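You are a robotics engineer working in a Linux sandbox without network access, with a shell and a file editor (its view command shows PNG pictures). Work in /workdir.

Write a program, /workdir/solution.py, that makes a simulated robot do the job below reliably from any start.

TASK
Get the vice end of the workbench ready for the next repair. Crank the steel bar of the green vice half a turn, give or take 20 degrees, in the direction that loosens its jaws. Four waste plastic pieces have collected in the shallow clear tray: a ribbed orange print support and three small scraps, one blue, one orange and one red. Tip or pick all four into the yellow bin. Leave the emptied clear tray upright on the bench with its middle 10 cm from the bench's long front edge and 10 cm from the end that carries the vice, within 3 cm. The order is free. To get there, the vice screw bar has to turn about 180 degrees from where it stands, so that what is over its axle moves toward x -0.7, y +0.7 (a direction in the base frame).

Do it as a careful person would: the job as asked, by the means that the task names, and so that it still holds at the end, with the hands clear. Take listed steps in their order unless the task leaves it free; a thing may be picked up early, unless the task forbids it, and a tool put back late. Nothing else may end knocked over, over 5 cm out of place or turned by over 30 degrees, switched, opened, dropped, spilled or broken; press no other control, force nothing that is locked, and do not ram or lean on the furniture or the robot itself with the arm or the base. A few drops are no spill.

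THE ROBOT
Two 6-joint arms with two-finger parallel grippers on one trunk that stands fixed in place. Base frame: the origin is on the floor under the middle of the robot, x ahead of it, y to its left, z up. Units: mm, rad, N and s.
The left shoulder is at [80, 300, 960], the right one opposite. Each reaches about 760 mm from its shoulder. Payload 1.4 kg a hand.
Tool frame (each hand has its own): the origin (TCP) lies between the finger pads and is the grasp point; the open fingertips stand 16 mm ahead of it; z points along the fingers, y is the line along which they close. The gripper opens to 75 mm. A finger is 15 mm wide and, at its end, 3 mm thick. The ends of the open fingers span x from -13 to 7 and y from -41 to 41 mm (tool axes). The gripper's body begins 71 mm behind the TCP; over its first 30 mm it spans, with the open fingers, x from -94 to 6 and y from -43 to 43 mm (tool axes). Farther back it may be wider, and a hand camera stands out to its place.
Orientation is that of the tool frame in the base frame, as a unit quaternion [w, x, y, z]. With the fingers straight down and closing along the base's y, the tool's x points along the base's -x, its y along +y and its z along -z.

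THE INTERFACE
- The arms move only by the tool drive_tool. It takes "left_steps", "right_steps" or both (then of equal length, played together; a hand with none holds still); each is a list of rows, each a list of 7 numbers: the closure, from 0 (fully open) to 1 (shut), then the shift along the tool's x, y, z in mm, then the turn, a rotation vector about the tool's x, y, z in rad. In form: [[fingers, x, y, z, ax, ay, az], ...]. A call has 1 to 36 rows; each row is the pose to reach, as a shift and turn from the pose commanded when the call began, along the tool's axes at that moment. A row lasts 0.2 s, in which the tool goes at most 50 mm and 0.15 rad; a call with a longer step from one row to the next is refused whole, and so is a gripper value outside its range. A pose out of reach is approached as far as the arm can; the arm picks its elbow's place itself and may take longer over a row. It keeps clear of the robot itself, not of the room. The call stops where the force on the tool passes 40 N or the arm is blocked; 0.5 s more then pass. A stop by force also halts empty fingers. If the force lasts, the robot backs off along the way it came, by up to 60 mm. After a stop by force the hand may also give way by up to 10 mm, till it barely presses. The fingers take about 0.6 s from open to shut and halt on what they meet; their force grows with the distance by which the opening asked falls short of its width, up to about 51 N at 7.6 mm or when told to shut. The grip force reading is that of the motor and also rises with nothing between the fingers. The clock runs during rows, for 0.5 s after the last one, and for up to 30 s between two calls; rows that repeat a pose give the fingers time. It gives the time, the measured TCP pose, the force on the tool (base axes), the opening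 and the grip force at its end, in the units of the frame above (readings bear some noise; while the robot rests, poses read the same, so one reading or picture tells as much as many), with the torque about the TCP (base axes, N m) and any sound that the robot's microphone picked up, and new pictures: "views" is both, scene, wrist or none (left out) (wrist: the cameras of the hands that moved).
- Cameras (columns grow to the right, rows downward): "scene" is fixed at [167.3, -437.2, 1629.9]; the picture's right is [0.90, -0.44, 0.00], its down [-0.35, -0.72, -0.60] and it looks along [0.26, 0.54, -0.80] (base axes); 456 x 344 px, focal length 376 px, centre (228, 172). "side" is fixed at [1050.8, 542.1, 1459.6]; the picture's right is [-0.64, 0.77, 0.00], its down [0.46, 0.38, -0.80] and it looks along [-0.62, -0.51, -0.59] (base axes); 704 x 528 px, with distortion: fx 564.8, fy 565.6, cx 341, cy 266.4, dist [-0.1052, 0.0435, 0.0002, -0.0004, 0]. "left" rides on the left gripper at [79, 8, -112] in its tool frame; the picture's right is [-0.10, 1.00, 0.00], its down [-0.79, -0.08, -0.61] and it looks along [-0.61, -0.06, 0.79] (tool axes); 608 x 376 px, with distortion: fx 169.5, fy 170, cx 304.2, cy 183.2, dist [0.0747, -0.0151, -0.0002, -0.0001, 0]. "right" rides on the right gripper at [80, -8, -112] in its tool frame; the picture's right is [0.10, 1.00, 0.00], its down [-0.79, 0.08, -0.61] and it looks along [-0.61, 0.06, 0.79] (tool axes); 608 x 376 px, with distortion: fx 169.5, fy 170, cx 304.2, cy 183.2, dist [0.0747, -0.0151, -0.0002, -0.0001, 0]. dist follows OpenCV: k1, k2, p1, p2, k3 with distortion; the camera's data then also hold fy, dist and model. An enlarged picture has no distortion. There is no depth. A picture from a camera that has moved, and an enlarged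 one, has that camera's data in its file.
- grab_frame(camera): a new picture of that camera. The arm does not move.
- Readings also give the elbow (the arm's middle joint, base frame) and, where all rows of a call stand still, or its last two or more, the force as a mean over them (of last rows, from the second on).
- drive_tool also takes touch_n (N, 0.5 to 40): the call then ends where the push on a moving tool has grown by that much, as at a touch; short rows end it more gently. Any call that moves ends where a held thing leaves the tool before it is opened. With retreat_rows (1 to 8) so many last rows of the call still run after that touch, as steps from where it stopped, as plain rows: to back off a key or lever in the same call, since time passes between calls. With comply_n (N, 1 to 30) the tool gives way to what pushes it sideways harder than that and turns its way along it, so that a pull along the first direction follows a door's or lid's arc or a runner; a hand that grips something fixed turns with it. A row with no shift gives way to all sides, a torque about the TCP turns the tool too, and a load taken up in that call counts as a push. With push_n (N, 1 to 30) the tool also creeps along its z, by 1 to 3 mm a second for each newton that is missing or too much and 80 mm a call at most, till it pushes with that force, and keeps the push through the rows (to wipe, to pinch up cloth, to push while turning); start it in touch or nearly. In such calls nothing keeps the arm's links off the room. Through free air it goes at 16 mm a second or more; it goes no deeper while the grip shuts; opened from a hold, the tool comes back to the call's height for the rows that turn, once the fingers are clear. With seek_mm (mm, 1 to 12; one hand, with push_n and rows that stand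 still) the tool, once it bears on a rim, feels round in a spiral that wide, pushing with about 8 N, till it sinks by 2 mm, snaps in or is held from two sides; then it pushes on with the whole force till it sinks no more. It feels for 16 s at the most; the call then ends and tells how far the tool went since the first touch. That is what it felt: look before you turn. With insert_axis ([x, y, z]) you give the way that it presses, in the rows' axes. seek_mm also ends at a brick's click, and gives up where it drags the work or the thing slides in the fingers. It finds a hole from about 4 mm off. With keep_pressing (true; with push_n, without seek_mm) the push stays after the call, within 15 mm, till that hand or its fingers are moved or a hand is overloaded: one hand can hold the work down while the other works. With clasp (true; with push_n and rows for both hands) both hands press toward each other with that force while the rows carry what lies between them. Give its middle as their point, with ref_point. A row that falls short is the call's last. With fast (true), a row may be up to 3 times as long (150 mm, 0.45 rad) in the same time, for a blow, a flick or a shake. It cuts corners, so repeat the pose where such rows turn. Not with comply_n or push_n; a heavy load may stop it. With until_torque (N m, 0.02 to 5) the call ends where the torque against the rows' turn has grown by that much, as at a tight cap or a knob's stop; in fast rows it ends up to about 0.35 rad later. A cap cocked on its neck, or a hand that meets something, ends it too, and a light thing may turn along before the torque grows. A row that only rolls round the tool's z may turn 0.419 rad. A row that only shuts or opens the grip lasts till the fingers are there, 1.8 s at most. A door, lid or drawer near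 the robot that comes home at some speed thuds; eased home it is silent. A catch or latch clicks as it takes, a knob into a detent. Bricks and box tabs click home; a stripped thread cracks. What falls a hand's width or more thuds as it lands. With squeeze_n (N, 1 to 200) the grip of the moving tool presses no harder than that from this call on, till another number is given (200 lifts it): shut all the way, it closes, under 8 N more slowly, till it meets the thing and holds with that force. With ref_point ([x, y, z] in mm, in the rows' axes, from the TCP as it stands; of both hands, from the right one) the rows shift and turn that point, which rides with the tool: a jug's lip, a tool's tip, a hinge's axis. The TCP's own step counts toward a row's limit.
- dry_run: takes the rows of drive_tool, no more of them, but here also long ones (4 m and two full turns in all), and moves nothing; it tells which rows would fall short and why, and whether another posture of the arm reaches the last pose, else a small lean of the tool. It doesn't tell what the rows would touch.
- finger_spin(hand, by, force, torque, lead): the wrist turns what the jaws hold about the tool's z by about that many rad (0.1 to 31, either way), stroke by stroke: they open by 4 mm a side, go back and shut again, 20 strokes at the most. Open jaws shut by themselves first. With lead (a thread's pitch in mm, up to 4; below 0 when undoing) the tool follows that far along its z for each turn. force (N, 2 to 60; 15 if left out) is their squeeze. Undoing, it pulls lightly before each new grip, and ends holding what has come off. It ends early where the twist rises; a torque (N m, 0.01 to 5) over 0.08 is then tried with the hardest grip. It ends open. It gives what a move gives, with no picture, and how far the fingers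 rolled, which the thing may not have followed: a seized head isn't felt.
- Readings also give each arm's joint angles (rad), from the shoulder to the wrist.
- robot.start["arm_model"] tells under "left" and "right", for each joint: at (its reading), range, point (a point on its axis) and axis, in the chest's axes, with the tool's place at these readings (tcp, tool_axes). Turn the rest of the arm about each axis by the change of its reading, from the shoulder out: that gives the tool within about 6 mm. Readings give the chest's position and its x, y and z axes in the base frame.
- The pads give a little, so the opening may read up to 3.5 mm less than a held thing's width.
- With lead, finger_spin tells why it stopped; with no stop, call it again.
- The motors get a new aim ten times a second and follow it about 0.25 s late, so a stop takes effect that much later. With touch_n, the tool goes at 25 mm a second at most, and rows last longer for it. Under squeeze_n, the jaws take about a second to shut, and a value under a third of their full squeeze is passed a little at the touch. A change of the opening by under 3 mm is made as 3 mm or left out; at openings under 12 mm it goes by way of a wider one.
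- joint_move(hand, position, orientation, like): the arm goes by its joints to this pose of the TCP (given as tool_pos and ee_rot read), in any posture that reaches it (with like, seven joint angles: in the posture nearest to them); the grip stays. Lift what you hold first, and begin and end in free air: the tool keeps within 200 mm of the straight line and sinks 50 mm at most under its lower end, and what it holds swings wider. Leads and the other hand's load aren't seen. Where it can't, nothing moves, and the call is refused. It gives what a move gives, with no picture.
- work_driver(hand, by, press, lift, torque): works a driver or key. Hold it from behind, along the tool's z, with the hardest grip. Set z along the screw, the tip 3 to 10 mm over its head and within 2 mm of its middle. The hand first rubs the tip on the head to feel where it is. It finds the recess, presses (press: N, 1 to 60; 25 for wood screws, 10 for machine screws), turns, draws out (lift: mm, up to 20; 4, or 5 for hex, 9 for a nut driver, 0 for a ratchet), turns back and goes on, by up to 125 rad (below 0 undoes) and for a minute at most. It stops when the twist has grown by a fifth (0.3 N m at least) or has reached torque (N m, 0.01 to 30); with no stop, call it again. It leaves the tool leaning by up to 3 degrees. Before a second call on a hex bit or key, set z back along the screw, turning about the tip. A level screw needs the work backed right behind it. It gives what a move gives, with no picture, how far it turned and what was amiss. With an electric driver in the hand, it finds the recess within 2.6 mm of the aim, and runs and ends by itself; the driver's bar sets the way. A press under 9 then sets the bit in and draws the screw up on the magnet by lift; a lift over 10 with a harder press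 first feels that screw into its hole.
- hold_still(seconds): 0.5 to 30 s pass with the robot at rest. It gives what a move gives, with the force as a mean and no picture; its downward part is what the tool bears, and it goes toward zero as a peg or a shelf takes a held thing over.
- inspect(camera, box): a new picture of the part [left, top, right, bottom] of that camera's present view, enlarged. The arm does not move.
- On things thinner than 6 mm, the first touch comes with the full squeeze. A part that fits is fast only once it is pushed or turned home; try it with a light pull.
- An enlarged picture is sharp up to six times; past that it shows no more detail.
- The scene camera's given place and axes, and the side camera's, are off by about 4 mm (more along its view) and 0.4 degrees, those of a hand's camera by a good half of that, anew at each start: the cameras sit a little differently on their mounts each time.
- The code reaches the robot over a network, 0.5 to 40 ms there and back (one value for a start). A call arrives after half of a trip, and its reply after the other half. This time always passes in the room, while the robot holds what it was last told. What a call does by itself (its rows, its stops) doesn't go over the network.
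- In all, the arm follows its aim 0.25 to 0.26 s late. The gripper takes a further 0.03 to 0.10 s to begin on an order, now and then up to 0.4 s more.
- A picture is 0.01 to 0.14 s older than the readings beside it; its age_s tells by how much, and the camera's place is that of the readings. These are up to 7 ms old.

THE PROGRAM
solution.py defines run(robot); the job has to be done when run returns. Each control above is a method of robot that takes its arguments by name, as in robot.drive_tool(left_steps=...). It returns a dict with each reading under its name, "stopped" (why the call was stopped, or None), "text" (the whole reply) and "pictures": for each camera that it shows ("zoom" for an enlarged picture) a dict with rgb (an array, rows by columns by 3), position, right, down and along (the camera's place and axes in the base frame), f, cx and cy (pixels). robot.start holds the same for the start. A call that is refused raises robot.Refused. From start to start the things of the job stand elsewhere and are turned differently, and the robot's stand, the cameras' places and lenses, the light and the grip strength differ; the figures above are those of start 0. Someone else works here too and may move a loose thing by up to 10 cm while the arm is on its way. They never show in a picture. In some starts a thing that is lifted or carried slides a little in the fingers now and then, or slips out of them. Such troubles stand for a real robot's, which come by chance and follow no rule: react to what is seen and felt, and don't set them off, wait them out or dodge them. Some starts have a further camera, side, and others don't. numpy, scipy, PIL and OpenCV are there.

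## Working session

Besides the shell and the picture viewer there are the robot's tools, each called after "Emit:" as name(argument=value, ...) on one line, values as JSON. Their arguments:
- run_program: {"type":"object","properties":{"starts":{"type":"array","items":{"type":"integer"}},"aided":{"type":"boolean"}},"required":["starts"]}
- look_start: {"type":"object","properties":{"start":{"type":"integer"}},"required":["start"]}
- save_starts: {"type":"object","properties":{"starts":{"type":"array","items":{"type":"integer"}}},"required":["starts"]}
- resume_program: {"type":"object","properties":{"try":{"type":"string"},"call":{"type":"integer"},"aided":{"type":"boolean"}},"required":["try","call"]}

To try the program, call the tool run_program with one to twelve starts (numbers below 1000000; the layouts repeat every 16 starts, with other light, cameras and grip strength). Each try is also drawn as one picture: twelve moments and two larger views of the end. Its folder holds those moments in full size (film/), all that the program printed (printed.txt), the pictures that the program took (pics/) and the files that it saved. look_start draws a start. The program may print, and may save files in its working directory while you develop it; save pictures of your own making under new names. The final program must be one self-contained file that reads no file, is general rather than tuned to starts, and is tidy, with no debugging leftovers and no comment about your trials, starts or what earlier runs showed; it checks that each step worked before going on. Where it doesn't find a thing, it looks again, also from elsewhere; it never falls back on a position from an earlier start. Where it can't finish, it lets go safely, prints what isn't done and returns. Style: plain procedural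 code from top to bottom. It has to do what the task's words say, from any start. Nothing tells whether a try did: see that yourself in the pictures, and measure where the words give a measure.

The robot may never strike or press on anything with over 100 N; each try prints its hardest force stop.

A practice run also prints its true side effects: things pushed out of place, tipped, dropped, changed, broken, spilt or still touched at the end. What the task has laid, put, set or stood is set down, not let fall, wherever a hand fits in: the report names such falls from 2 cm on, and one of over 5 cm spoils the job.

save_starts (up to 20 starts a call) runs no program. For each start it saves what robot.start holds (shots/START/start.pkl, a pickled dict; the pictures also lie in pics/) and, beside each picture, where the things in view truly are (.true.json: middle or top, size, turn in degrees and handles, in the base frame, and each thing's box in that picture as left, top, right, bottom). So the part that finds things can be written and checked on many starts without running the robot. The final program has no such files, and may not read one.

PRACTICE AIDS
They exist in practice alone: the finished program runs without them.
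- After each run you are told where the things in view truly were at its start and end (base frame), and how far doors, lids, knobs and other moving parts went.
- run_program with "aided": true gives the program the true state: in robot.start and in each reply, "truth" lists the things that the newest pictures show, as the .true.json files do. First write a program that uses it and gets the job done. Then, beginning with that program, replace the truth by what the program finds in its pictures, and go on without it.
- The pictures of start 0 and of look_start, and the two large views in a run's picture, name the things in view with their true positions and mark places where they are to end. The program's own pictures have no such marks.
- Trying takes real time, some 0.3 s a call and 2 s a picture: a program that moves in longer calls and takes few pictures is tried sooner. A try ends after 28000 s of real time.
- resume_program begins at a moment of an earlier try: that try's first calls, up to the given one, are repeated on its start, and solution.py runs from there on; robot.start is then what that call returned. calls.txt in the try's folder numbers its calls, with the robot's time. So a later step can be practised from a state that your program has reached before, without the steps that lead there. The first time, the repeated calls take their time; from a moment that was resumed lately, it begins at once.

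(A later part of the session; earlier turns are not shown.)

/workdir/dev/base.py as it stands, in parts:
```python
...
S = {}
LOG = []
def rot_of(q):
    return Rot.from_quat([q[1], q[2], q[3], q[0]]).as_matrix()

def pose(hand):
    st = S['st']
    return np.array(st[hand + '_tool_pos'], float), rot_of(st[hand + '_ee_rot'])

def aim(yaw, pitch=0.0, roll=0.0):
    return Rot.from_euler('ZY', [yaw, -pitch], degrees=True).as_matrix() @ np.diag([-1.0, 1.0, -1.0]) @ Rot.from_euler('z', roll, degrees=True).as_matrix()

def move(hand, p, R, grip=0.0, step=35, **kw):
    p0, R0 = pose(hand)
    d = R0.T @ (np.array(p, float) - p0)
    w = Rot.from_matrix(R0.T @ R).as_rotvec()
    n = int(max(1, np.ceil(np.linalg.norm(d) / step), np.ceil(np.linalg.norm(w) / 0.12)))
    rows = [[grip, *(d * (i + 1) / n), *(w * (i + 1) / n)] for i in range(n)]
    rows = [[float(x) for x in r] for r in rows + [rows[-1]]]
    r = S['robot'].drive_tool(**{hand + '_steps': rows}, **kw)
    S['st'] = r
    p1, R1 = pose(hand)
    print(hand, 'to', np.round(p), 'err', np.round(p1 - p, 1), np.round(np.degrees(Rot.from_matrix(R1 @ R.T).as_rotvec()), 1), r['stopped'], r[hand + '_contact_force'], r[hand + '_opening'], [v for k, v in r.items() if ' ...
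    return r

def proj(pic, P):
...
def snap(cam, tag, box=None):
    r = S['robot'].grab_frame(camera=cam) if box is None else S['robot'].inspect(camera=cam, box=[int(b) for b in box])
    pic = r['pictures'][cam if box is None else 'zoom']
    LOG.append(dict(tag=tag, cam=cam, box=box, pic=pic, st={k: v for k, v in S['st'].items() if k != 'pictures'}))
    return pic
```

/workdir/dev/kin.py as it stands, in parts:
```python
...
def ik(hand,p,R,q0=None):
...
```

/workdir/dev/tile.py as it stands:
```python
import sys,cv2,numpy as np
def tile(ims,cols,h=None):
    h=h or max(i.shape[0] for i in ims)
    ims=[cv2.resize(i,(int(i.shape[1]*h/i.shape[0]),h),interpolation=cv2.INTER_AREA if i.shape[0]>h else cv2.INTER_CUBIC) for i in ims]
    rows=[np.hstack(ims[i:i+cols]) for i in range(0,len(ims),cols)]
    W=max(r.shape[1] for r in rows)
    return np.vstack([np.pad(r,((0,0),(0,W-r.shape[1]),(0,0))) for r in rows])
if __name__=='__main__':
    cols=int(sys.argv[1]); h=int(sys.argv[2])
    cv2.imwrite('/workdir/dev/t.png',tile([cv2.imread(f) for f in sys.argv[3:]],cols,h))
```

Emit:
run_program(starts=[0,2,5], aided=true)

```text
start 0: the program ran to its end; ended at 36 s after 42 calls; force stops 0; side effects: none; picture: runs/004_start0/film.png
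truly, at the start (base frame, mm): vice screw bar middle [527.0, -195.0, 896.0], turned to -0.0 degrees (shut 0.0, open 200.0); failed print scrap middle [521.0, 40.0, 860.0], turned 135.0 degrees; parts bin middle [640.0, 303.0, 912.0], turned -50.0 degrees; failed print scrap middle [479.0, 83.0, 860.0], turned 135.0 degrees; snapped print support middle [449.0, 53.0, 862.0], turned 135.0 degrees; failed print scrap middle [490.0, 9.0, 860.0], turned 135.0 degrees; clear parts tray middle [484.0, 46.0, 862.0], turned 135.0 degrees; bench light switch middle [388.0, 235.0, 780.0], turned to 12.0 degrees (shut -12.0, open 12.0); vice jaw middle [580.0, -142.0, 920.0], slid to -0.0 (shut 0.0, open 80.0); printed gear middle [707.0, 177.0, 854.0], turned 135.0 degrees; felt applicator middle [693.0, 85.0, 872.0], turned 145.0 degrees; failed print scrap middle [782.0, -311.0, 860.0], turned -150.0 degrees; small bolt middle [788.0, 263.0, 854.0], turned -25.0 degrees; scrap tray middle [806.0, -311.0, 870.0], turned 135.0 degrees; spray bottle middle [820.0, -184.0, 985.0], turned -135.0 degrees
truly, at the end (base frame, mm): vice screw bar middle [527.0, -195.0, 896.0], turned to -0.0 degrees (shut 0.0, open 200.0); failed print scrap middle [521.0, 41.0, 860.0], turned 136.0 degrees; parts bin middle [640.0, 303.0, 912.0], turned -50.0 degrees; failed print scrap middle [479.0, 83.0, 860.0], turned 135.0 degrees; snapped print support middle [449.0, 54.0, 862.0], turned 135.0 degrees; failed print scrap middle [490.0, 10.0, 860.0], turned 136.0 degrees; clear parts tray middle [484.0, 47.0, 862.0], turned 136.0 degrees; felt applicator middle [693.0, 85.0, 872.0], turned 145.0 degrees; printed gear middle [707.0, 177.0, 854.0], turned 135.0 degrees; vice jaw middle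 [580.0, -142.0, 920.0], slid to -0.0 (shut 0.0, open 80.0); bed glue tin middle [774.0, 25.0, 860.0], turned 135.0 degrees; small bolt middle [788.0, 263.0, 854.0], turned -25.0 degrees; measuring jug middle [827.0, 163.0, 922.0], turned -135.0 degrees
truly, parts that move: vice screw bar turns from 0 (shut) to 200 (open) degrees: -0 at the start, -0 to -0 on the way, -0 at the end; bench light switch turns from -12 (shut) to 12 (open) degrees: 12 at the start, 12 to 12 on the way, 12 at the end; vice jaw slides from 0 (shut) to 80 (open) mm: -0 at the start, -0 to -0 on the way, -0 at the end; bath dial turns from 0 (shut) to 120 (open) degrees: 0 at the start, 0 to 0 on the way, 0 at the end; spray bottle trigger turns from 0 (shut) to 20 (open) degrees: -0 at the start, -0 to -0 on the way, -0 at the end
rr [-0.   0.   0.3] [-0.1  0.  -0.1] None [1.3, 0.7, 0.1] 38.0 []
left to [447.  52. 905.] err [-0.1  0.2 -3.6] [ 0.3  0.6 -0.1] None [6.4, -4.0, 1.6] 38.0 []
left to [447.  52. 905.] err [-0.7  0.6  0. ] [-0.   0.  -0.1] None [3.3, -1.1, -0.5] 38.0 []
left to [447.  52. 905.] err [-0.3  0.3  0.4] [-0.1 -0.   0.3] None [4.2, -2.4, -0.2] 38.0 []
left to [406. 124. 895.] err [ 0.7 -1.7  0.4] [ 0.2 -0.5 -0.1] None [-0.8, -1.0, -2.2] 38.0 []
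left to [406. 124. 895.] err [-0.5 -0.5 -0.1] [-0.1  0.1  0.1] None [-0.8, -1.0, -1.3] 38.0 []
left to [406. 124. 845.] err [ 0.9 -1.1 28.1] [-0.4 -0.7  0.1] stopped in row 9 (left hand): the force on the tool changed by as much as was asked; the commanded pose now lies on the row's line, as far along as the tool got [2.6, -1.3, 2.2] 38.0 []
time: 27.2
left_tool_pos: [407.1, 122.7, 873.1]
left_ee_rot: [0.167, 0.376, 0.909, -0.067]
left_contact_force: [2.6, -1.3, 2.2]
left_torque: [0.04, 0.11, -0.03]
left_opening: 38.0
left_gripper_force: 0.0
left_joint angles: [0.459, 0.36, 0.0, 1.831, 0.606, 1.461, -0.305]
left_elbow: [161.2, 250.0, 1207.1]
right_tool_pos: [280.7, -417.6, 996.3]
right_ee_rot: [0.039, 0.218, 0.975, -0.012]
right_contact_force: [-0.8, -0.5, -0.2]
right_torque: [0.03, 0.02, 0.02]
right_opening: 75.0
right_gripper_force: 0.1
right_joint angles: [-0.48, 0.009, 0.0, 1.74, 1.309, 1.574, -0.04]
right_elbow: [80.0, -310.1, 1223.9]
left joints allow a turn about the tool's z of: [1.745, -2.443]
chest position: [-0.1, 0.0, 960.0]
chest axes: [[1.0, 0.0, 0.0], [0.0, 1.0, 0.0], [0.0, 0.0, 1.0]]
stopped in row 9 (left hand): the force on the tool changed by as much as was asked; the commanded pose now lies on the row's line, as far along as the tool got
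left to [406. 124. 895.] err [-3.2  2.4 -6.6] [ 0.5  1.1 -0.1] None [-0.3, 0.3, -1.4] 38.0 []
left to [406. 124. 845.] err [ 2.5 -1.8 28.2] [-0.4 -0.9 -0.3] stopped in row 20 (left hand): the force on the tool changed by as much as was asked; the commanded pose now lies on the row's line, as far along as the tool got [0.3, -0.6, 0.4] 38.0 []
left to [406. 124. 895.] err [-2.   0.9 -8.2] [ 0.3  0.9 -0.1] None [1.2, 0.3, -2.3] 38.0 []
left to [406. 124. 845.] err [ 0.1 -1.3 40.5] [ 0.   0.1 -0.3] stopped in row 5 (left hand): the force on the tool changed by as much as was asked; the commanded pose now lies on the row's line, as far along as the tool got [-2.8, 1.8, -0.6] 38.0 []
left to [406. 124. 895.] err [-0.7  0.3 -5.1] [-0.1  0.1  0.1] None [1.6, -0.1, -2.3] 0.0 []

start 2: the program ran to its end; ended at 36 s after 42 calls; force stops 0; side effects: none; picture: runs/004_start2/film.png
truly, at the start (base frame, mm): vice screw bar middle [527.0, -265.0, 896.0], turned to -0.0 degrees (shut 0.0, open 200.0); failed print scrap middle [521.0, -30.0, 860.0], turned 135.0 degrees; parts bin middle [629.0, 272.0, 912.0], turned 34.0 degrees; failed print scrap middle [479.0, 12.0, 860.0], turned 135.0 degrees; snapped print support middle [449.0, -18.0, 862.0], turned 135.0 degrees; failed print scrap middle [490.0, -62.0, 860.0], turned 135.0 degrees; clear parts tray middle [484.0, -25.0, 862.0], turned 135.0 degrees; workbench top [983.0, 375.0, 850.0], turned 135.0 degrees; bench light switch middle [388.0, 164.0, 780.0], turned to 12.0 degrees (shut -12.0, open 12.0); vice jaw middle [580.0, -212.0, 920.0], slid to -0.0 (shut 0.0, open 80.0); printed gear middle [707.0, 106.0, 854.0], turned 135.0 degrees; failed print scrap middle [782.0, -382.0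, 860.0], turned -150.0 degrees; small bolt middle [788.0, 193.0, 854.0], turned -25.0 degrees; felt applicator middle [693.0, 14.0, 872.0], turned 145.0 degrees; scrap tray middle [806.0, -382.0, 870.0], turned 135.0 degrees; spray bottle middle [820.0, -255.0, 985.0], turned -135.0 degrees
truly, at the end (base frame, mm): vice screw bar middle [527.0, -265.0, 896.0], turned to -0.0 degrees (shut 0.0, open 200.0); failed print scrap middle [521.0, -30.0, 860.0], turned 135.0 degrees; parts bin middle [629.0, 272.0, 912.0], turned 34.0 degrees; failed print scrap middle [479.0, 12.0, 860.0], turned 135.0 degrees; snapped print support middle [449.0, -18.0, 862.0], turned 135.0 degrees; failed print scrap middle [490.0, -62.0, 860.0], turned 135.0 degrees; clear parts tray middle [484.0, -25.0, 862.0], turned 135.0 degrees; workbench top [983.0, 375.0, 850.0], turned 135.0 degrees; felt applicator middle [693.0, 14.0, 872.0], turned 145.0 degrees; printed gear middle [707.0, 106.0, 854.0], turned 135.0 degrees; vice jaw middle [580.0, -212.0, 920.0], slid to -0.0 (shut 0.0, open 80.0); bed glue tin middle [774.0, -46.0, 860.0], turned 135.0 degrees; small bolt middle [788.0, 193.0, 854.0], turned -25.0 degrees; measuring jug middle [827.0, 92.0, 922.0], turned -135.0 degrees
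truly, parts that move: vice screw bar turns from 0 (shut) to 200 (open) degrees: -0 at the start, -0 to -0 on the way, -0 at the end; bench light switch turns from -12 (shut) to 12 (open) degrees: 12 at the start, 12 to 12 on the way, 12 at the end; vice jaw slides from 0 (shut) to 80 (open) mm: -0 at the start, -0 to -0 on the way, -0 at the end; bath dial turns from 0 (shut) to 120 (open) degrees: 0 at the start, 0 to 0 on the way, 0 at the end
 905.] err [ 0.3  0.4 -0.1] [-0.  -0.1 -0.3] None [4.0, -2.9, -0.4] 38.1 []
left to [447. -19. 905.] err [0.8 0.1 2.2] [-0.2  0.2 -0.1] None [4.5, -3.3, 0.8] 38.1 []
left to [447. -19. 905.] err [ 0.8  1.4 -0.7] [0.3 0.  0.1] None [4.1, -2.5, 0.1] 38.1 []
left to [447. -19. 905.] err [-0.  -0.2 -0.1] [-0.1 -0.3  0. ] None [7.4, -6.7, 0.7] 38.1 []
left to [406.  53. 895.] err [-1.8 -3.3  2. ] [-0.  -0.   0.4] None [4.8, -3.6, 0.9] 38.1 []
left to [406.  53. 895.] err [-0.6  0.6 -0.6] [0.  0.1 0.4] None [3.6, -3.2, 0.5] 38.1 []
left to [406.  53. 845.] err [-0.4  0.4 24.4] [-0.5 -0.5 -0.2] stopped in row 9 (left hand): the force on the tool changed by as much as was asked; the commanded pose now lies on the row's line, as far along as the tool got [-5.2, 2.9, -0.4] 38.1 []
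time: 27.3
left_tool_pos: [405.8, 53.2, 869.4]
left_ee_rot: [0.166, 0.378, 0.908, -0.069]
left_contact_force: [-5.2, 2.9, -0.4]
left_torque: [0.01, -0.01, 0.06]
left_opening: 38.1
left_gripper_force: 0.1
left_joint angles: [0.613, 0.487, 0.0, 1.662, 0.637, 1.508, -0.166]
left_elbow: [176.9, 217.0, 1193.1]
right_tool_pos: [280.8, -422.9, 998.5]
right_ee_rot: [0.038, 0.216, 0.976, -0.011]
right_contact_force: [-0.5, 0.3, 0.5]
right_torque: [-0.01, 0.02, 0.03]
right_opening: 75.1
right_gripper_force: 0.1
right_joint angles: [-0.496, 0.023, 0.0, 1.719, 1.321, 1.573, -0.059]
right_elbow: [82.9, -312.1, 1224.1]
left joints allow a turn about the tool's z of: [1.92, -2.269]
chest position: [-0.3, -0.0, 959.8]
chest axes: [[1.0, 0.0, 0.0], [0.0, 1.0, 0.0], [0.0, 0.0, 1.0]]
stopped in row 9 (left hand): the force on the tool changed by as much as was asked; the commanded pose now lies on the row's line, as far along as the tool got
left to [406.  53. 895.] err [ 0.7 -0.5 -5.8] [ 0.1  0.4 -0.3] None [-1.2, 0.1, -1.1] 38.1 []
left to [406.  53. 845.] err [ 0.7 -0.6 24.1] [-0.5 -0.6 -0.2] stopped in row 23 (left hand): the force on the tool changed by as much as was asked; the commanded pose now lies on the row's line, as far along as the tool got [2.5, -1.6, 0.8] 38.1 []
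left to [406.  53. 895.] err [ -3.6   2.7 -10.7] [ 0.7  1.  -0.1] None [1.1, -0.4, -2.6] 38.1 []
left to [406.  53. 845.] err [-3.5  3.1 38.9] [0.7 1.  0. ] stopped in row 2 (left hand): the force on the tool changed by as much as was asked; the commanded pose now lies on the row's line, as far along as the tool got [-0.4, -0.6, 0.5] 38.1 []
left to [406.  53. 895.] err [-1.4  0.9 -5.5] [ 0.6  0.7 -0.1] None [0.3, -1.1, -1.5] 0.0 []

start 5: the program ran to its end; ended at 36 s after 42 calls; force stops 0; side effects: none; picture: runs/004_start5/film.png
truly, at the start (base frame, mm): vice screw bar middle [562.0, -159.0, 896.0], turned to -0.0 degrees (shut 0.0, open 200.0); failed print scrap middle [556.0, 76.0, 860.0], turned 135.0 degrees; parts bin middle [617.0, 333.0, 912.0], turned -7.0 degrees; failed print scrap middle [514.0, 118.0, 860.0], turned 135.0 degrees; snapped print support middle [484.0, 88.0, 862.0], turned 135.0 degrees; failed print scrap middle [525.0, 45.0, 860.0], turned 135.0 degrees; clear parts tray middle [520.0, 81.0, 862.0], turned 135.0 degrees; bench light switch middle [423.0, 270.0, 780.0], turned to 12.0 degrees (shut -12.0, open 12.0); vice jaw middle [615.0, -106.0, 920.0], slid to -0.0 (shut 0.0, open 80.0); printed gear middle [742.0, 212.0, 854.0], turned 135.0 degrees; felt applicator middle [728.0, 120.0, 872.0], turned 145.0 degrees; small bolt middle [823.0, 299.0, 854.0], turned -25.0 degrees; failed print scrap middle [817.0, -276.0, 860.0], turned -150.0 degrees; scrap tray middle [841.0, -276.0, 870.0], turned 135.0 degrees
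truly, at the end (base frame, mm): vice screw bar middle [562.0, -159.0, 896.0], turned to -0.0 degrees (shut 0.0, open 200.0); failed print scrap middle [556.0, 76.0, 860.0], turned 135.0 degrees; parts bin middle [617.0, 333.0, 912.0], turned -7.0 degrees; failed print scrap middle [514.0, 118.0, 860.0], turned 135.0 degrees; snapped print support middle [484.0, 88.0, 862.0], turned 135.0 degrees; failed print scrap middle [525.0, 45.0, 860.0], turned 135.0 degrees; clear parts tray middle [520.0, 81.0, 862.0], turned 135.0 degrees; felt applicator middle [728.0, 120.0, 872.0], turned 145.0 degrees; printed gear middle [742.0, 212.0, 854.0], turned 135.0 degrees; vice jaw middle [615.0, -106.0, 920.0], slid to -0.0 (shut 0.0, open 80.0); bed glue tin middle [810.0, 60.0, 860.0], turned 135.0 degrees; small bolt middle [823.0, 299.0, 854.0], turned -25.0 degrees; measuring jug middle [863.0, 198.0, 922.0], turned -135.0 degrees
truly, parts that move: vice screw bar turns from 0 (shut) to 200 (open) degrees: -0 at the start, -0 to -0 on the way, -0 at the end; bench light switch turns from -12 (shut) to 12 (open) degrees: 12 at the start, 12 to 12 on the way, 12 at the end; vice jaw slides from 0 (shut) to 80 (open) mm: -0 at the start, -0 to -0 on the way, -0 at the end; bath dial turns from 0 (shut) to 120 (open) degrees: 0 at the start, 0 to 0 on the way, 0 at the end
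err [-1.7  0.3 -4.1] [-0.1  0.5 -0.1] None [2.3, -0.5, -0.8] 38.0 []
left to [483.  87. 905.] err [ 3.9 -2.   2.8] [-0.3 -0.2  0.2] None [4.9, -2.7, 0.1] 38.0 []
left to [483.  87. 905.] err [-0.6  0.9 -1.6] [ 0.2 -0.1  0.2] None [4.8, -2.4, 0.1] 38.0 []
left to [483.  87. 905.] err [-1.1  0.1 -1.4] [ 0.1 -0.2 -0. ] None [2.2, -0.7, -1.4] 38.0 []
left to [442. 159. 895.] err [ 0.4 -0.9  5.2] [ 0.1 -0.4  0.3] None [4.9, -1.9, 0.8] 38.0 []
left to [442. 159. 895.] err [ 1.4 -0.1  4.1] [-0.2 -0.5 -0.1] None [2.7, -2.5, 0.1] 38.0 []
left to [442. 159. 845.] err [-0.5  0.2 28.2] [-0.2 -0.5 -0.1] stopped in row 8 (left hand): the force on the tool changed by as much as was asked; the commanded pose now lies on the row's line, as far along as the tool got [-2.6, 0.2, 0.8] 38.0 []
time: 27.4
left_tool_pos: [441.7, 159.0, 873.2]
left_ee_rot: [0.165, 0.378, 0.909, -0.067]
left_contact_force: [-2.6, 0.2, 0.8]
left_torque: [0.01, -0.01, -0.02]
left_opening: 38.0
left_gripper_force: 0.1
left_joint angles: [0.337, 0.429, 0.0, 1.728, 0.658, 1.421, -0.426]
left_elbow: [183.0, 256.8, 1200.0]
right_tool_pos: [277.7, -421.1, 997.9]
right_ee_rot: [0.041, 0.219, 0.975, -0.013]
right_contact_force: [-0.3, -0.1, 0.1]
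right_torque: [0.02, 0.03, -0.01]
right_opening: 75.0
right_gripper_force: 0.0
right_joint angles: [-0.497, 0.002, 0.0, 1.742, 1.312, 1.573, -0.054]
right_elbow: [78.1, -309.9, 1224.1]
left joints allow a turn about the tool's z of: [1.571, -2.618]
chest position: [0.1, -0.0, 960.1]
chest axes: [[1.0, 0.0, 0.0], [0.0, 1.0, 0.0], [0.0, 0.0, 1.0]]
stopped in row 8 (left hand): the force on the tool changed by as much as was asked; the commanded pose now lies on the row's line, as far along as the tool got
left to [442. 159. 895.] err [-2.   0.6 -8. ] [ 0.3  0.7 -0.1] None [0.0, -0.1, -1.1] 38.0 []
left to [442. 159. 845.] err [ 1.  -0.6 27.5] [-0.2 -0.4 -0. ] stopped in row 23 (left hand): the force on the tool changed by as much as was asked; the commanded pose now lies on the row's line, as far along as the tool got [0.2, 0.1, 0.8] 38.0 []
left to [442. 159. 895.] err [ 0.1  0.7 -9.1] [ 0.1  0.8 -0. ] None [0.4, -0.7, -1.3] 38.0 []
left to [442. 159. 845.] err [-0.4 -0.2 40.6] [ 0.3  0.7 -0.1] stopped in row 2 (left hand): the force on the tool changed by as much as was asked; the commanded pose now lies on the row's line, as far along as the tool got [0.9, 0.7, 0.0] 38.0 []
left to [442. 159. 895.] err [-1.6  0.4 -7.7] [ 0.2  1.  -0.1] None [0.1, 0.1, -2.3] 0.0 []
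```

```bash
cd /workdir; cat > dev/show.py <<'E'
import sys,pickle,cv2
sys.path.insert(0,'/workdir/dev')
from tile import tile
L,T=pickle.load(open(sys.argv[1]+'/log.pkl','rb'))
idx=[int(i) for i in sys.argv[4:]] or range(len(L))
print([(i,L[i]['tag']) for i in idx])
cv2.imwrite('/workdir/dev/t.png',tile([L[i]['pic']['rgb'][...,::-1] for i in idx],int(sys.argv[2]),int(sys.argv[3])))
E
python3 dev/show.py runs/004_start0 3 376 0 1 2 3 4 5 6 7 14; head -24 runs/004_start0/printed.txt | cut -c1-120
```

```text
[(0, 'survey'), (1, 'survey'), (2, 'p0'), (3, 'p0'), (4, 'p1'), (5, 'p1'), (6, 'p2'), (7, 'p2'), (14, 'shut')]
left to [ 300  300 1000] err [ 2.3  0.5 -2.1] [ 0.1 -0.2 -0.2] None [1.2, -0.4, 1.2] 75.0 []
right to [ 280 -420 1000] err [ 0.3  2.6 -4.6] [-0.2  0.6 -0.2] None [-0.1, 0.4, -2.6] 75.0 []
left to [ 300  200 1110] err [ 0.2 -2.8 -3.4] [-0.2  0.8  0.3] None [0.5, 1.0, -2.3] 75.0 []
left to [ 300  200 1110] err [-0.8 -0.8  0.6] [ 0.1  0.1 -0.1] None [1.0, -0.1, -3.0] 75.0 []
left to [ 442.   88. 1020.] err [1.2 5.6 8.8] [ 0.  -1.   0.5] None [-6.5, 3.6, -5.1] 38.0 []
left to [ 442.   88. 1020.] err [-0.5 -1.5  2.2] [ 0.2 -0.3 -0.3] None [-3.1, 2.1, -1.2] 38.0 []
left to [ 442.   88. 1020.] err [-0.6 -1.   1.3] [-0.1 -0.  -0.2] None [0.1, 0.0, 1.9] 38.0 []
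left to [484.  46. 950.] err [-0.2 -0.8 -0.1] [-0.6 -0.  -0.1] None [-5.5, 4.0, -2.4] 38.0 []
left to [484.  46. 950.] err [ 0.   0.2 -0.8] [-0.2  0.3  0.1] None [-5.9, 2.8, -2.6] 38.0 []
left to [484.  46. 950.] err [ 0.4  0.7 -0.7] [0.1 0.1 0. ] None [-3.3, 3.8, -0.9] 38.0 []
left to [521.  40. 905.] err [-0.4 -3.3  4. ] [ 0.2 -0.3  0.1] None [-1.4, 0.7, -0.3] 38.0 []
left to [521.  40. 905.] err [-1.5  1.  -5.4] [0.7 0.5 0.2] None [2.9, -1.6, 0.9] 38.0 []
left to [521.  40. 905.] err [-1.5  1.1 -9.1] [ 0.4  0.6 -0.3] None [5.7, -2.9, 0.6] 38.0 []
left to [478.  83. 905.] err [3.4 1.9 2.6] [-0.2 -0.4  0.1] None [3.7, -2.6, 0.3] 38.0 []
left to [478.  83. 905.] err [0.5 0.5 0.5] [-0.3 -0.  -0. ] None [5.7, -2.2, -0.3] 38.0 []
left to [478.  83. 905.] err [-0.   0.   0.3] [-0.1  0.  -0.1] None [1.3, 0.7, 0.1] 38.0 []
left to [447.  52. 905.] err [-0.1  0.2 -3.6] [ 0.3  0.6 -0.1] None [6.4, -4.0, 1.6] 38.0 []
left to [447.  52. 905.] err [-0.7  0.6  0. ] [-0.   0.  -0.1] None [3.3, -1.1, -0.5] 38.0 []
left to [447.  52. 905.] err [-0.3  0.3  0.4] [-0.1 -0.   0.3] None [4.2, -2.4, -0.2] 38.0 []
left to [406. 124. 895.] err [ 0.7 -1.7  0.4] [ 0.2 -0.5 -0.1] None [-0.8, -1.0, -2.2] 38.0 []
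left to [406. 124. 895.] err [-0.5 -0.5 -0.1] [-0.1  0.1  0.1] None [-0.8, -1.0, -1.3] 38.0 []
left to [406. 124. 845.] err [ 0.9 -1.1 28.1] [-0.4 -0.7  0.1] stopped in row 9 (left hand): the force on the tool chang
time: 27.2
left_tool_pos: [407.1, 122.7, 873.1]
```

View /workdir/dev/t.png

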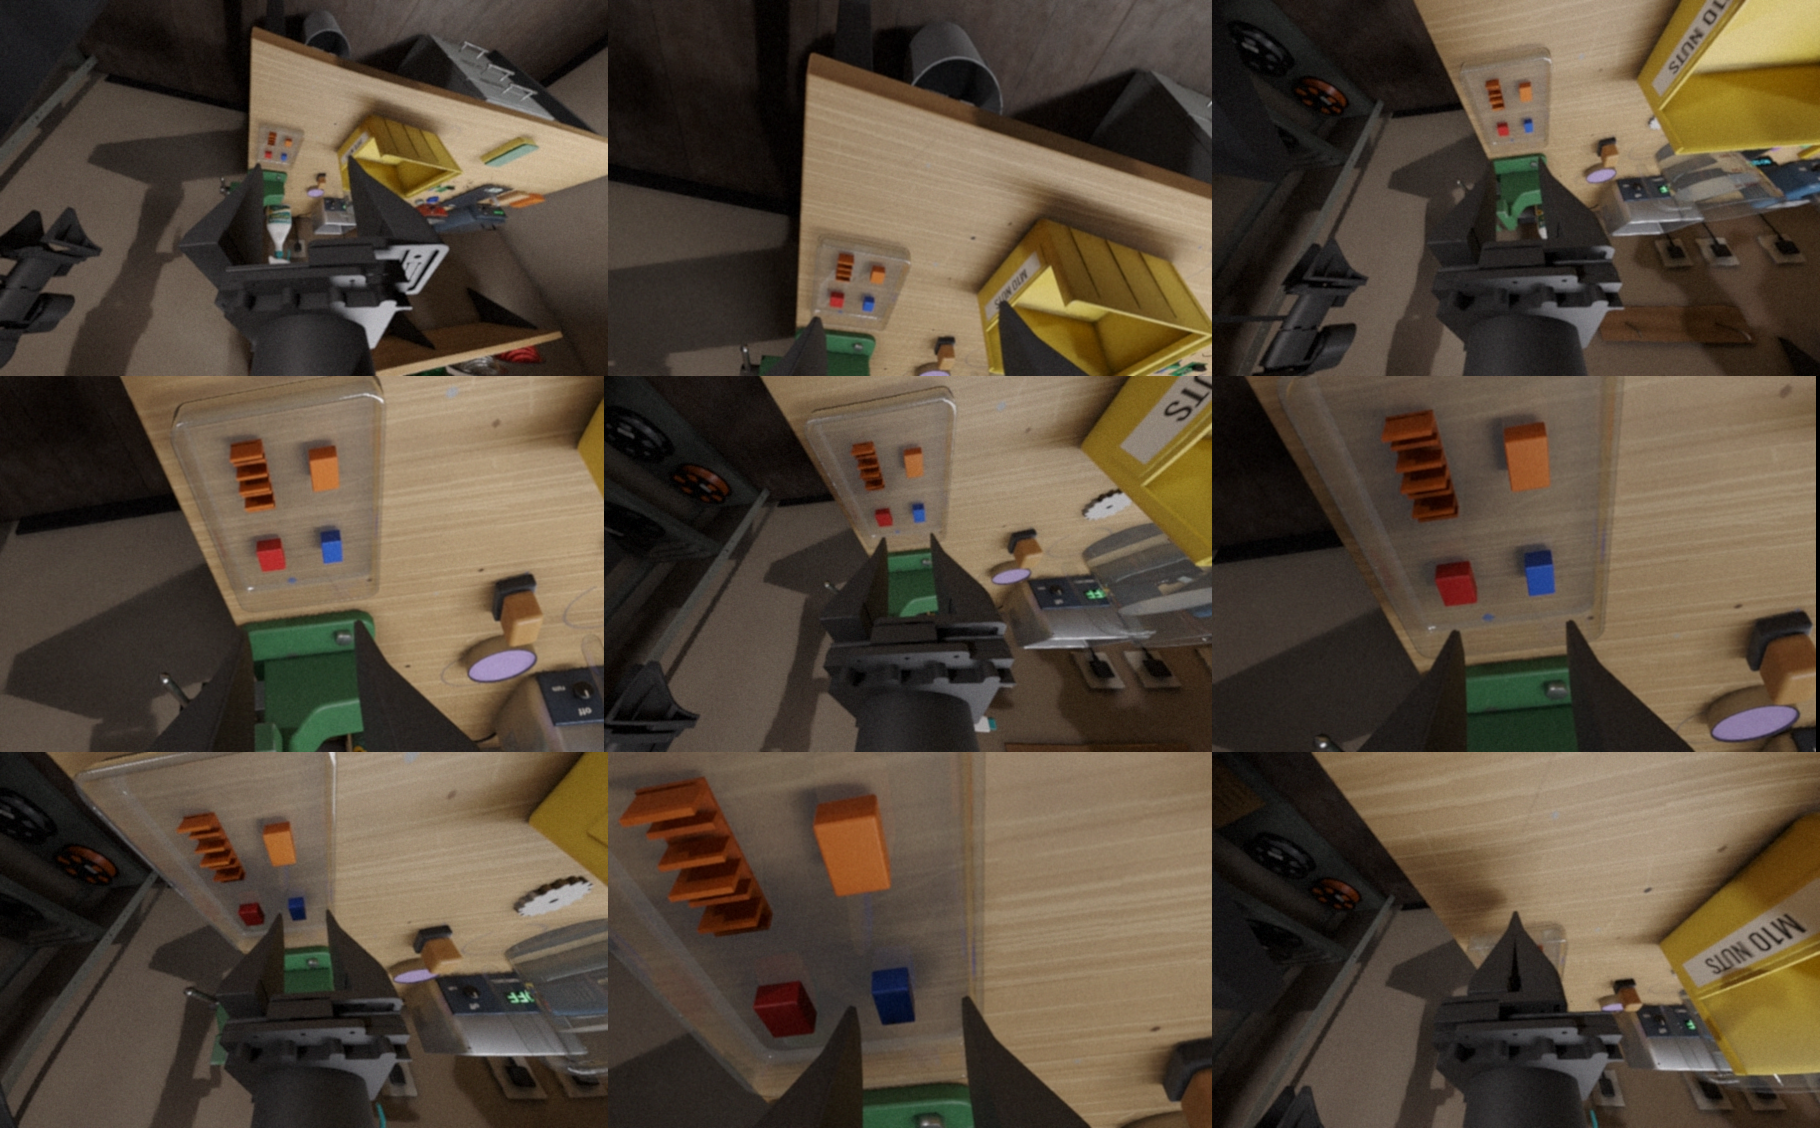

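```bash
cd /workdir; cat > dev/truepose.py <<'E'
import sys,pickle,cv2,numpy as np
sys.path.insert(0,'/workdir/dev')
from base import proj,rot_of
from scipy.spatial.transform import Rotation as Rot
from scipy.optimize import least_squares
from scipy.ndimage import map_coordinates
np.set_printoptions(precision=1,suppress=True,linewidth=160)
U=np.array([1,1,0])/2**.5;V=np.array([1,-1,0])/2**.5;Z=np.array([0,0,1.])
def turned(pic,c,x):
    R=Rot.from_rotvec(x[:3]).as_matrix();p=dict(pic)
    for k in('right','down','along'):p[k]=R@pic[k]
    p['position']=c+R@(pic['position']-c)+x[3:];return p
def boxpts(t):
    a=np.radians(t['yaw']);ax=np.array([[np.cos(a),np.sin(a),0],[-np.sin(a),np.cos(a),0],[0,0,1]])
    return np.array(t['centre'])+np.array([[i,j,k] for i in(-.5,.5) for j in(-.5,.5) for k in(-.5,.5)])*t['size']@ax
def cen(uv):
    m=cv2.moments(cv2.convexHull(uv.astype(np.float32)));return np.array([m['m10'],m['m01']])/m['m00']-.5
def fit(e,T):
    pic=e['pic'];tcp=np.array(e['st']['left_tool_pos'])
    tray=np.array([t for t in T if t['name']=='clear parts tray'][0]['centre'])
    C=tray-75*U-220*V;C[2]=850
    P={}
    for t in T:
        if t['name']=='failed print scrap' and t['size'][1]<19:P[{14:'blue',16:'orange',18:'red'}[int(t['size'][1])]]=t
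    hsv=cv2.cvtColor(cv2.GaussianBlur(pic['rgb'],(0,0),.7),cv2.COLOR_RGB2HSV_FULL).astype(float);h=hsv[...,0]*360/256;s=hsv[...,1]/255
    M={'blue':(h>200)&(h<250)&(s>.4),'red':((h<9)|(h>340))&(s>.55),'orange':(h>9)&(h<31)&(s>.58)}
    obs={}
    for k,t in P.items():
        n,lab,stt,cc=cv2.connectedComponentsWithStats((M[k]&(hsv[...,2]>30)).astype(np.uint8))
        uv=proj(pic,boxpts(t));A=cv2.contourArea(cv2.convexHull(uv.astype(np.float32)));c=cen(uv)
        ok=[i for i in range(1,n) if .6*A<stt[i,4]<1.7*A and np.linalg.norm(cc[i]-c)<pic['f']*.15]
        if ok:obs[k]=cc[min(ok,key=lambda i:np.linalg.norm(cc[i]-c))]
    if len(obs)<3:return None
    res=lambda x:np.concatenate([cen(proj(turned(pic,tcp,x),boxpts(P[k])))-o for k,o in obs.items()])
    x=least_squares(lambda x:np.r_[res(x),x[3:]/10,x[:3]*10],np.zeros(6),x_scale=[.01]*3+[1]*3,diff_step=None,jac=lambda x:num(lambda x:np.r_[res(x),x[3:]/10,x[:3]*10],x)).x
    g=cv2.GaussianBlur(np.log(pic['rgb'][...,0].astype(np.float32)+20),(0,0),.7)
    E=np.array([C+V*d for d in range(5,330,6)]+[C+U*d for d in range(5,500,8)]);D=np.array([V]*len(range(5,330,6))+[U]*len(range(5,500,8)));N=np.where((D==V).all(1)[:,None],U,V)
    for w in(12,5,3):
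        q=turned(pic,tcp,x);uv=proj(q,E)-.5;t=proj(q,E+D)-.5-uv;n=np.c_[-t[:,1],t[:,0]];n/=np.linalg.norm(n,axis=1)[:,None];n*=np.sign(((proj(q,E+N)-.5-uv)*n).sum(1))[:,None]
        ok=(uv[:,0]>w)&(uv[:,0]<608-w)&(uv[:,1]>w)&(uv[:,1]<370-w)&((E-q['position'])@q['along']>50)
        o=np.arange(-w,w+.01,.25);pts=uv[:,None]+o[None,:,None]*n[:,None]
        pr=map_coordinates(g,[pts[...,1],pts[...,0]],order=1,mode='nearest');d=np.gradient(pr,axis=1)
        ok&=d.max(1)>.03;tg=uv+o[d.argmax(1)][:,None]*n
        f=lambda x:np.r_[res(x)*2,((proj(turned(pic,tcp,x),E)-.5-tg)*n).sum(1)[ok]*.5,x[3:]/30]
        r=least_squares(f,x,loss='soft_l1',f_scale=.7,x_scale=[.01]*3+[1]*3,jac=lambda x:num(f,x));x=r.x
    return x,ok.sum(),np.abs(res(x)).max(),np.median(np.abs(r.fun[6:-3]))
def num(f,x):
    h=[1e-3]*3+[.2]*3
    return np.array([(f(x+np.eye(6)[i]*h[i])-f(x-np.eye(6)[i]*h[i]))/2/h[i] for i in range(6)]).T
if __name__=='__main__':
  for run in sys.argv[1:]:
    L,T=pickle.load(open(run+'/log.pkl','rb'));print(run)
    for e in L:
        r=fit(e,T)
        if r: 
            R=rot_of(e['st']['left_ee_rot'])
            print(e['tag'],'zoom' if e['box'] else '    ','rot base',np.degrees(r[0][:3]),'tool',np.degrees(R.T@r[0][:3]),'shift',r[0][3:],r[1],'%.2f %.2f'%r[2:])
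E
python3 dev/truepose.py runs/004_start*
```

```text
runs/004_start0
survey zoom rot base [ 3.2  3.8 -2.5] tool [-0.4  4.7  3. ] shift [ 2.1  7.6 -6.5] 109 0.41 0.12
p0 zoom rot base [ 3.3  4.4 -2.9] tool [2.  5.4 2.2] shift [ 7.   9.6 -6.1] 33 0.43 0.13
p1      rot base [ 3.2  4.8 -3.1] tool [2.2 5.7 2.4] shift [ 6.7 10.6 -7.4] 26 0.21 0.12
p1 zoom rot base [ 3.4  4.2 -3. ] tool [1.7 5.4 2.5] shift [ 5.2 11.  -6. ] 23 0.76 0.12
p2      rot base [ 4.4  1.4 -2.6] tool [-0.9  4.2  3.2] shift [ 0.3  8.7 -6.1] 18 0.63 0.15
p2 zoom rot base [ 1.8  0.4 -2.6] tool [0.1 1.6 2.7] shift [ 1.3  7.2 -9.4] 0 0.00 nan
bench      rot base [ 2.3  5.7 -4.4] tool [3.8 5.7 3.3] shift [ 6.5  8.7 -3.2] 24 0.67 0.26
touch      rot base [ 3.2  3.6 -2.8] tool [1.2 4.8 2.5] shift [ 1.5  9.8 -4.2] 22 0.53 0.09
runs/004_start2
survey zoom rot base [0.4 1.  1.6] tool [-0.8  1.1 -1.4] shift [ 3.9 -0.6  4.9] 103 0.46 0.12
p0 zoom rot base [1.1 2.4 1.3] tool [ 0.2  2.5 -1.6] shift [ 5.7 -1.2  1.8] 29 0.37 0.12
p1 zoom rot base [1.  2.6 1. ] tool [ 0.6  2.5 -1.4] shift [ 4.2  0.9 -0.3] 20 0.48 0.12
p2 zoom rot base [0.2 1.6 1.3] tool [ 0.4  1.3 -1.6] shift [ 0.3 -0.4 -1.3] 11 0.84 0.11
bench      rot base [0.7 2.1 1. ] tool [ 0.6  2.  -1.3] shift [ 3.1 -1.1  0.5] 23 0.21 0.05
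runs/004_start5
survey zoom rot base [-3.5  0.3  1. ] tool [ 2.6 -0.9 -2.4] shift [  4.3  18.1 -43.8] 82 2.86 0.12
p0      rot base [2.2 5.2 1.2] tool [ 1.3  5.2 -2.1] shift [ 2.8  3.4 -4.6] 39 0.24 0.12
p0 zoom rot base [1.3 5.3 1.3] tool [ 1.9  4.7 -2.4] shift [ 3.3  5.4 -5.5] 31 0.44 0.10
p1      rot base [1.2 5.6 1.3] tool [ 2.3  4.8 -2.5] shift [ 3.3  9.6 -8. ] 27 0.12 0.01
p1 zoom rot base [1.  5.1 1.6] tool [ 2.   4.3 -2.6] shift [ 2.1 10.  -7.6] 23 1.18 0.12
p2      rot base [0.8 4.6 1.5] tool [ 1.8  3.8 -2.5] shift [-2.4  7.5 -9.6] 23 0.21 0.01
p2 zoom rot base [0.4 4.3 1.6] tool [ 1.9  3.3 -2.6] shift [ -2.3   7.2 -10.3] 14 1.70 0.11
bench      rot base [0.7 4.8 1.4] tool [ 2.3  3.9 -2.3] shift [ 2.   3.3 -5.4] 24 0.19 0.03
touch      rot base [3.6 1.  3.3] tool [-2.9  3.3 -2.4] shift [-8.   6.8 -4.2] 36 0.95 0.80
numpy/_core/fromnumeric.py:3860: RuntimeWarning: Mean of empty slice.
  return _methods._mean(a, axis=axis, dtype=dtype,
numpy/_core/_methods.py:144: RuntimeWarning: invalid value encountered in scalar divide
  ret = ret.dtype.type(ret / rcount)
```

```bash
cd /workdir; cat > dev/crankik.py <<'E'
import sys;sys.path.insert(0,'dev')
from kin import *
from base import aim
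np.set_printoptions(precision=2,suppress=True,linewidth=150)
U=np.array([1,1,0])/2**.5;V=np.array([1,-1,0])/2**.5;Z=np.array([0,0,1.])
for hub in [(527,-195),(491,-159),(527,-265),(562,-159),(527,-124),(562,-230),(491,-230)]:
  H=np.array([*hub,896.])
  for tilt,dyaw in [(0,0),(10,0),(20,0),(0,-10),(10,-10)]:
    out=[]
    for back in (8,60,110):
      mg=[];q=np.array([-.2,.5,2.5,-1.3,.6,0])
      for a in range(-95,96,19):
        R=aim(45+dyaw,90-tilt,a)
        x=aim(45,90,a)[:,0]
        qq,m=ik('right',H+55*x-back*U,R,q);mg.append(m)
        if back==8 and a==0:q0=qq
      out.append((round(min(mg),2),round(mg[0],2),round(mg[-1],2)))
    print(hub,tilt,dyaw,np.array(out).ravel(),q0)
print(aim(45,90,90)[:,0],aim(45,90,-90)[:,0])
E
python3 dev/crankik.py
```

```text
(527, -195) 0 0 [-0.09 -0.01 -0.07 -0.2  -0.12 -0.18 -0.3  -0.21 -0.28] [-0.05  0.86  2.32 -1.61  0.73  0.  ]
(527, -195) 10 0 [0.2  0.2  0.37 0.15 0.15 0.33 0.06 0.06 0.36] [-0.03  0.68  2.32 -1.18  0.77 -0.18]
(527, -195) 20 0 [ 0.04  0.04  0.72 -0.05 -0.05  0.58 -0.19 -0.19  0.49] [-0.    0.55  2.25 -0.76  0.84 -0.33]
(527, -195) 0 -10 [-0.17 -0.06 -0.15 -0.3  -0.18 -0.28 -0.42 -0.28 -0.4 ] [ 0.01  0.85  2.4  -1.68  0.97  0.  ]
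(527, -195) 10 -10 [0.23 0.28 0.24 0.15 0.25 0.17 0.1  0.2  0.14] [ 0.03  0.66  2.4  -1.29  1.   -0.11]
(491, -159) 0 0 [-0.21 -0.14 -0.19 -0.36 -0.27 -0.33 -0.5  -0.39 -0.48] [ 0.06  0.84  2.47 -1.74  0.84  0.  ]
(491, -159) 10 0 [0.21 0.24 0.24 0.13 0.2  0.17 0.1  0.12 0.15] [ 0.08  0.63  2.48 -1.31  0.88 -0.15]
(491, -159) 20 0 [ 0.1   0.1   0.56  0.02  0.02  0.41 -0.09 -0.09  0.3 ] [ 0.11  0.48  2.41 -0.89  0.94 -0.27]
(491, -159) 0 -10 [-0.29 -0.17 -0.27 -0.47 -0.32 -0.45 -0.65 -0.47 -0.63] [ 0.14  0.83  2.54 -1.8   1.1   0.  ]
(491, -159) 10 -10 [ 0.11  0.21  0.13 -0.    0.12  0.02 -0.1   0.05 -0.06] [ 0.15  0.63  2.54 -1.4   1.12 -0.09]
(527, -265) 0 0 [-0.05  0.03 -0.03 -0.13 -0.05 -0.12 -0.19 -0.1  -0.17] [-0.25  0.87  2.27 -1.57  0.53  0.  ]
(527, -265) 10 0 [ 0.11  0.11  0.49  0.    0.    0.42 -0.2  -0.2   0.28] [-0.23  0.68  2.28 -1.06  0.58 -0.27]
(527, -265) 20 0 [-0.12 -0.12  0.62 -0.27 -0.27  0.52 -0.49 -0.49  0.41] [-0.19  0.55  2.2  -0.61  0.68 -0.47]
(527, -265) 0 -10 [-0.14 -0.03 -0.13 -0.24 -0.12 -0.22 -0.31 -0.19 -0.29] [-0.2   0.85  2.37 -1.65  0.76  0.  ]
(527, -265) 10 -10 [0.22 0.22 0.32 0.17 0.17 0.31 0.08 0.08 0.39] [-0.18  0.66  2.38 -1.22  0.8  -0.17]
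(562, -159) 0 0 [ 0.03  0.1   0.05 -0.09 -0.02 -0.07 -0.2  -0.12 -0.18] [ 0.05  0.9   2.17 -1.49  0.83  0.  ]
(562, -159) 10 0 [0.24 0.24 0.43 0.2  0.2  0.36 0.15 0.15 0.33] [ 0.06  0.74  2.16 -1.1   0.86 -0.15]
(562, -159) 20 0 [ 0.1   0.1   0.68  0.03  0.03  0.71 -0.05 -0.05  0.58] [ 0.09  0.64  2.09 -0.72  0.92 -0.28]
(562, -159) 0 -10 [-0.04  0.06 -0.02 -0.17 -0.06 -0.16 -0.3  -0.18 -0.28] [ 0.11  0.88  2.24 -1.55  1.07  0.  ]
(562, -159) 10 -10 [0.3  0.3  0.33 0.22 0.28 0.24 0.15 0.25 0.17] [ 0.12  0.72  2.23 -1.19  1.09 -0.09]
(527, -124) 0 0 [-0.07 -0.   -0.05 -0.22 -0.14 -0.19 -0.36 -0.26 -0.33] [ 0.15  0.86  2.31 -1.6   0.94  0.  ]
(527, -124) 10 0 [0.27 0.27 0.33 0.21 0.24 0.24 0.14 0.2  0.17] [ 0.17  0.7   2.3  -1.21  0.97 -0.12]
(527, -124) 20 0 [0.15 0.15 0.63 0.1  0.1  0.56 0.02 0.02 0.41] [ 0.19  0.58  2.23 -0.83  1.02 -0.23]
(527, -124) 0 -10 [-0.13 -0.03 -0.12 -0.3  -0.18 -0.28 -0.46 -0.32 -0.44] [ 0.23  0.85  2.37 -1.65  1.19  0.  ]
(527, -124) 10 -10 [0.23 0.31 0.24 0.11 0.21 0.13 0.   0.12 0.03] [ 0.24  0.68  2.36 -1.28  1.2  -0.07]
(562, -230) 0 0 [ 0.04  0.11  0.06 -0.06  0.02 -0.04 -0.13 -0.05 -0.12] [-0.14  0.9   2.15 -1.48  0.65  0.  ]
(562, -230) 10 0 [0.17 0.17 0.5  0.11 0.11 0.49 0.   0.   0.41] [-0.12  0.74  2.15 -1.04  0.69 -0.22]
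(562, -230) 20 0 [-0.02 -0.02  0.72 -0.12 -0.12  0.62 -0.27 -0.27  0.52] [-0.09  0.63  2.07 -0.62  0.77 -0.39]
(562, -230) 0 -10 [-0.04  0.06 -0.03 -0.15 -0.04 -0.13 -0.24 -0.12 -0.22] [-0.09  0.88  2.25 -1.55  0.87  0.  ]
(562, -230) 10 -10 [0.26 0.26 0.36 0.22 0.22 0.31 0.17 0.17 0.31] [-0.07  0.72  2.24 -1.16  0.9  -0.14]
(491, -230) 0 0 [-0.2  -0.12 -0.18 -0.31 -0.21 -0.28 -0.39 -0.28 -0.37] [-0.17  0.84  2.46 -1.72  0.61  0.  ]
(491, -230) 10 0 [ 0.15  0.15  0.33  0.06  0.06  0.35 -0.12 -0.12  0.32] [-0.15  0.62  2.46 -1.22  0.66 -0.23]
(491, -230) 20 0 [-0.05 -0.05  0.58 -0.19 -0.19  0.48 -0.41 -0.41  0.45] [-0.11  0.47  2.4  -0.77  0.75 -0.4 ]
(491, -230) 0 -10 [-0.3  -0.17 -0.28 -0.43 -0.29 -0.41 -0.53 -0.38 -0.51] [-0.11  0.83  2.54 -1.81  0.85  0.  ]
(491, -230) 10 -10 [0.15 0.25 0.17 0.1  0.2  0.14 0.12 0.12 0.2 ] [-0.08  0.61  2.55 -1.37  0.89 -0.14]
[-0.71  0.71 -0.  ] [ 0.71 -0.71 -0.  ]
```

```bash
cd /workdir; sed -i 's/^    print(hand, /    note(hand, /' dev/base.py; cat >> dev/base.py <<'E'

def note(*a):
    with open('notes.txt', 'a') as f:
        print(*a, file=f)
U = np.array([1, 1, 0]) / 2 ** .5; V = np.array([1, -1, 0]) / 2 ** .5; Z = np.array([0, 0, 1.])
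def path(hand, poses, grip, **kw):
    p0, R0 = pose(hand)
    rows = [[float(x) for x in [grip, *(R0.T @ (p - p0)), *Rot.from_matrix(R0.T @ R).as_rotvec()]] for p, R in poses]
    r = S['robot'].drive_tool(**{hand + '_steps': rows + [rows[-1]]}, **kw)
    S['st'] = r
    p, R = poses[-1]; p1, R1 = pose(hand)
    note(hand, 'path', np.round(p), 'err', np.round(p1 - p, 1), np.round(np.degrees(Rot.from_matrix(R1 @ R.T).as_rotvec()), 1), r['stopped'], r[hand + '_contact_force'], r[hand + '_torque'], r[hand + '_opening'], [v for k, v in r.items() if 'reach' in k])
    return r
E
cp dev/base.py solution.py; cat >> solution.py <<'E'

def run(robot):
    S['robot'] = robot; S['st'] = robot.start
    T = robot.start['truth']
    H = np.array([t for t in T if t['name'] == 'vice screw bar'][0]['centre'])
    move('left', [260, 380, 1000], aim(20, 5))
    move('right', [330, -330, 1000], aim(0, 10))
    for k, (du, dv, dz, yaw, pit, roll) in enumerate([(-70, 0, 150, 40, 35, 0), (-90, 0, 70, 40, 55, 0), (-90, -55, 20, 38, 72, 45), (-80, -57, 14, 38, 78, 90), (-40, -57, 7, 38, 78, 90)]):
        for i in range(2):
            move('right', H + du * U + dv * V + dz * Z, aim(yaw, pit, roll))
        snap('right', 'v%d' % k); snap('right', 'v%d' % k, [154, 30, 454, 216])
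    for i in range(2):
        move('right', H + 4 * U - 57 * V, aim(38, 78, 90), step=15)
    snap('right', 'at')
    path('right', [pose('right')], 1.0, squeeze_n=20)
    snap('right', 'shut')
    for a0 in (90, 45, 0, -45):
        r = path('right', [(H + 4 * U + 57 * aim(45, 90, a)[:, 0], aim(38, 78, a)) for a in np.linspace(a0, a0 - 45, 10)[1:]], 1.0, views='wrist')
        note([t['now'] for t in r['truth'] if t['name'].startswith('vice')], r['right_joint angles'])
        snap('right', 'a%d' % a0)
    path('right', [pose('right')], 0.0)
    move('right', H - 80 * U + 57 * V + 14 * Z, aim(38, 78, -90))
    snap('right', 'end'); snap('right', 'end', [154, 30, 454, 216])
    for cam in ('scene', 'side'):
        pic = snap(cam, 'all')
        u, v = proj(pic, H + 90 * U + 15 * Z)[0]
        h = pic['f'] * .17
        snap(cam, 'vice', [u - h, v - .75 * h, u + h, v + .75 * h])
    pickle.dump((LOG, T), open('log.pkl', 'wb'))
E
```

```text
(no output)
```

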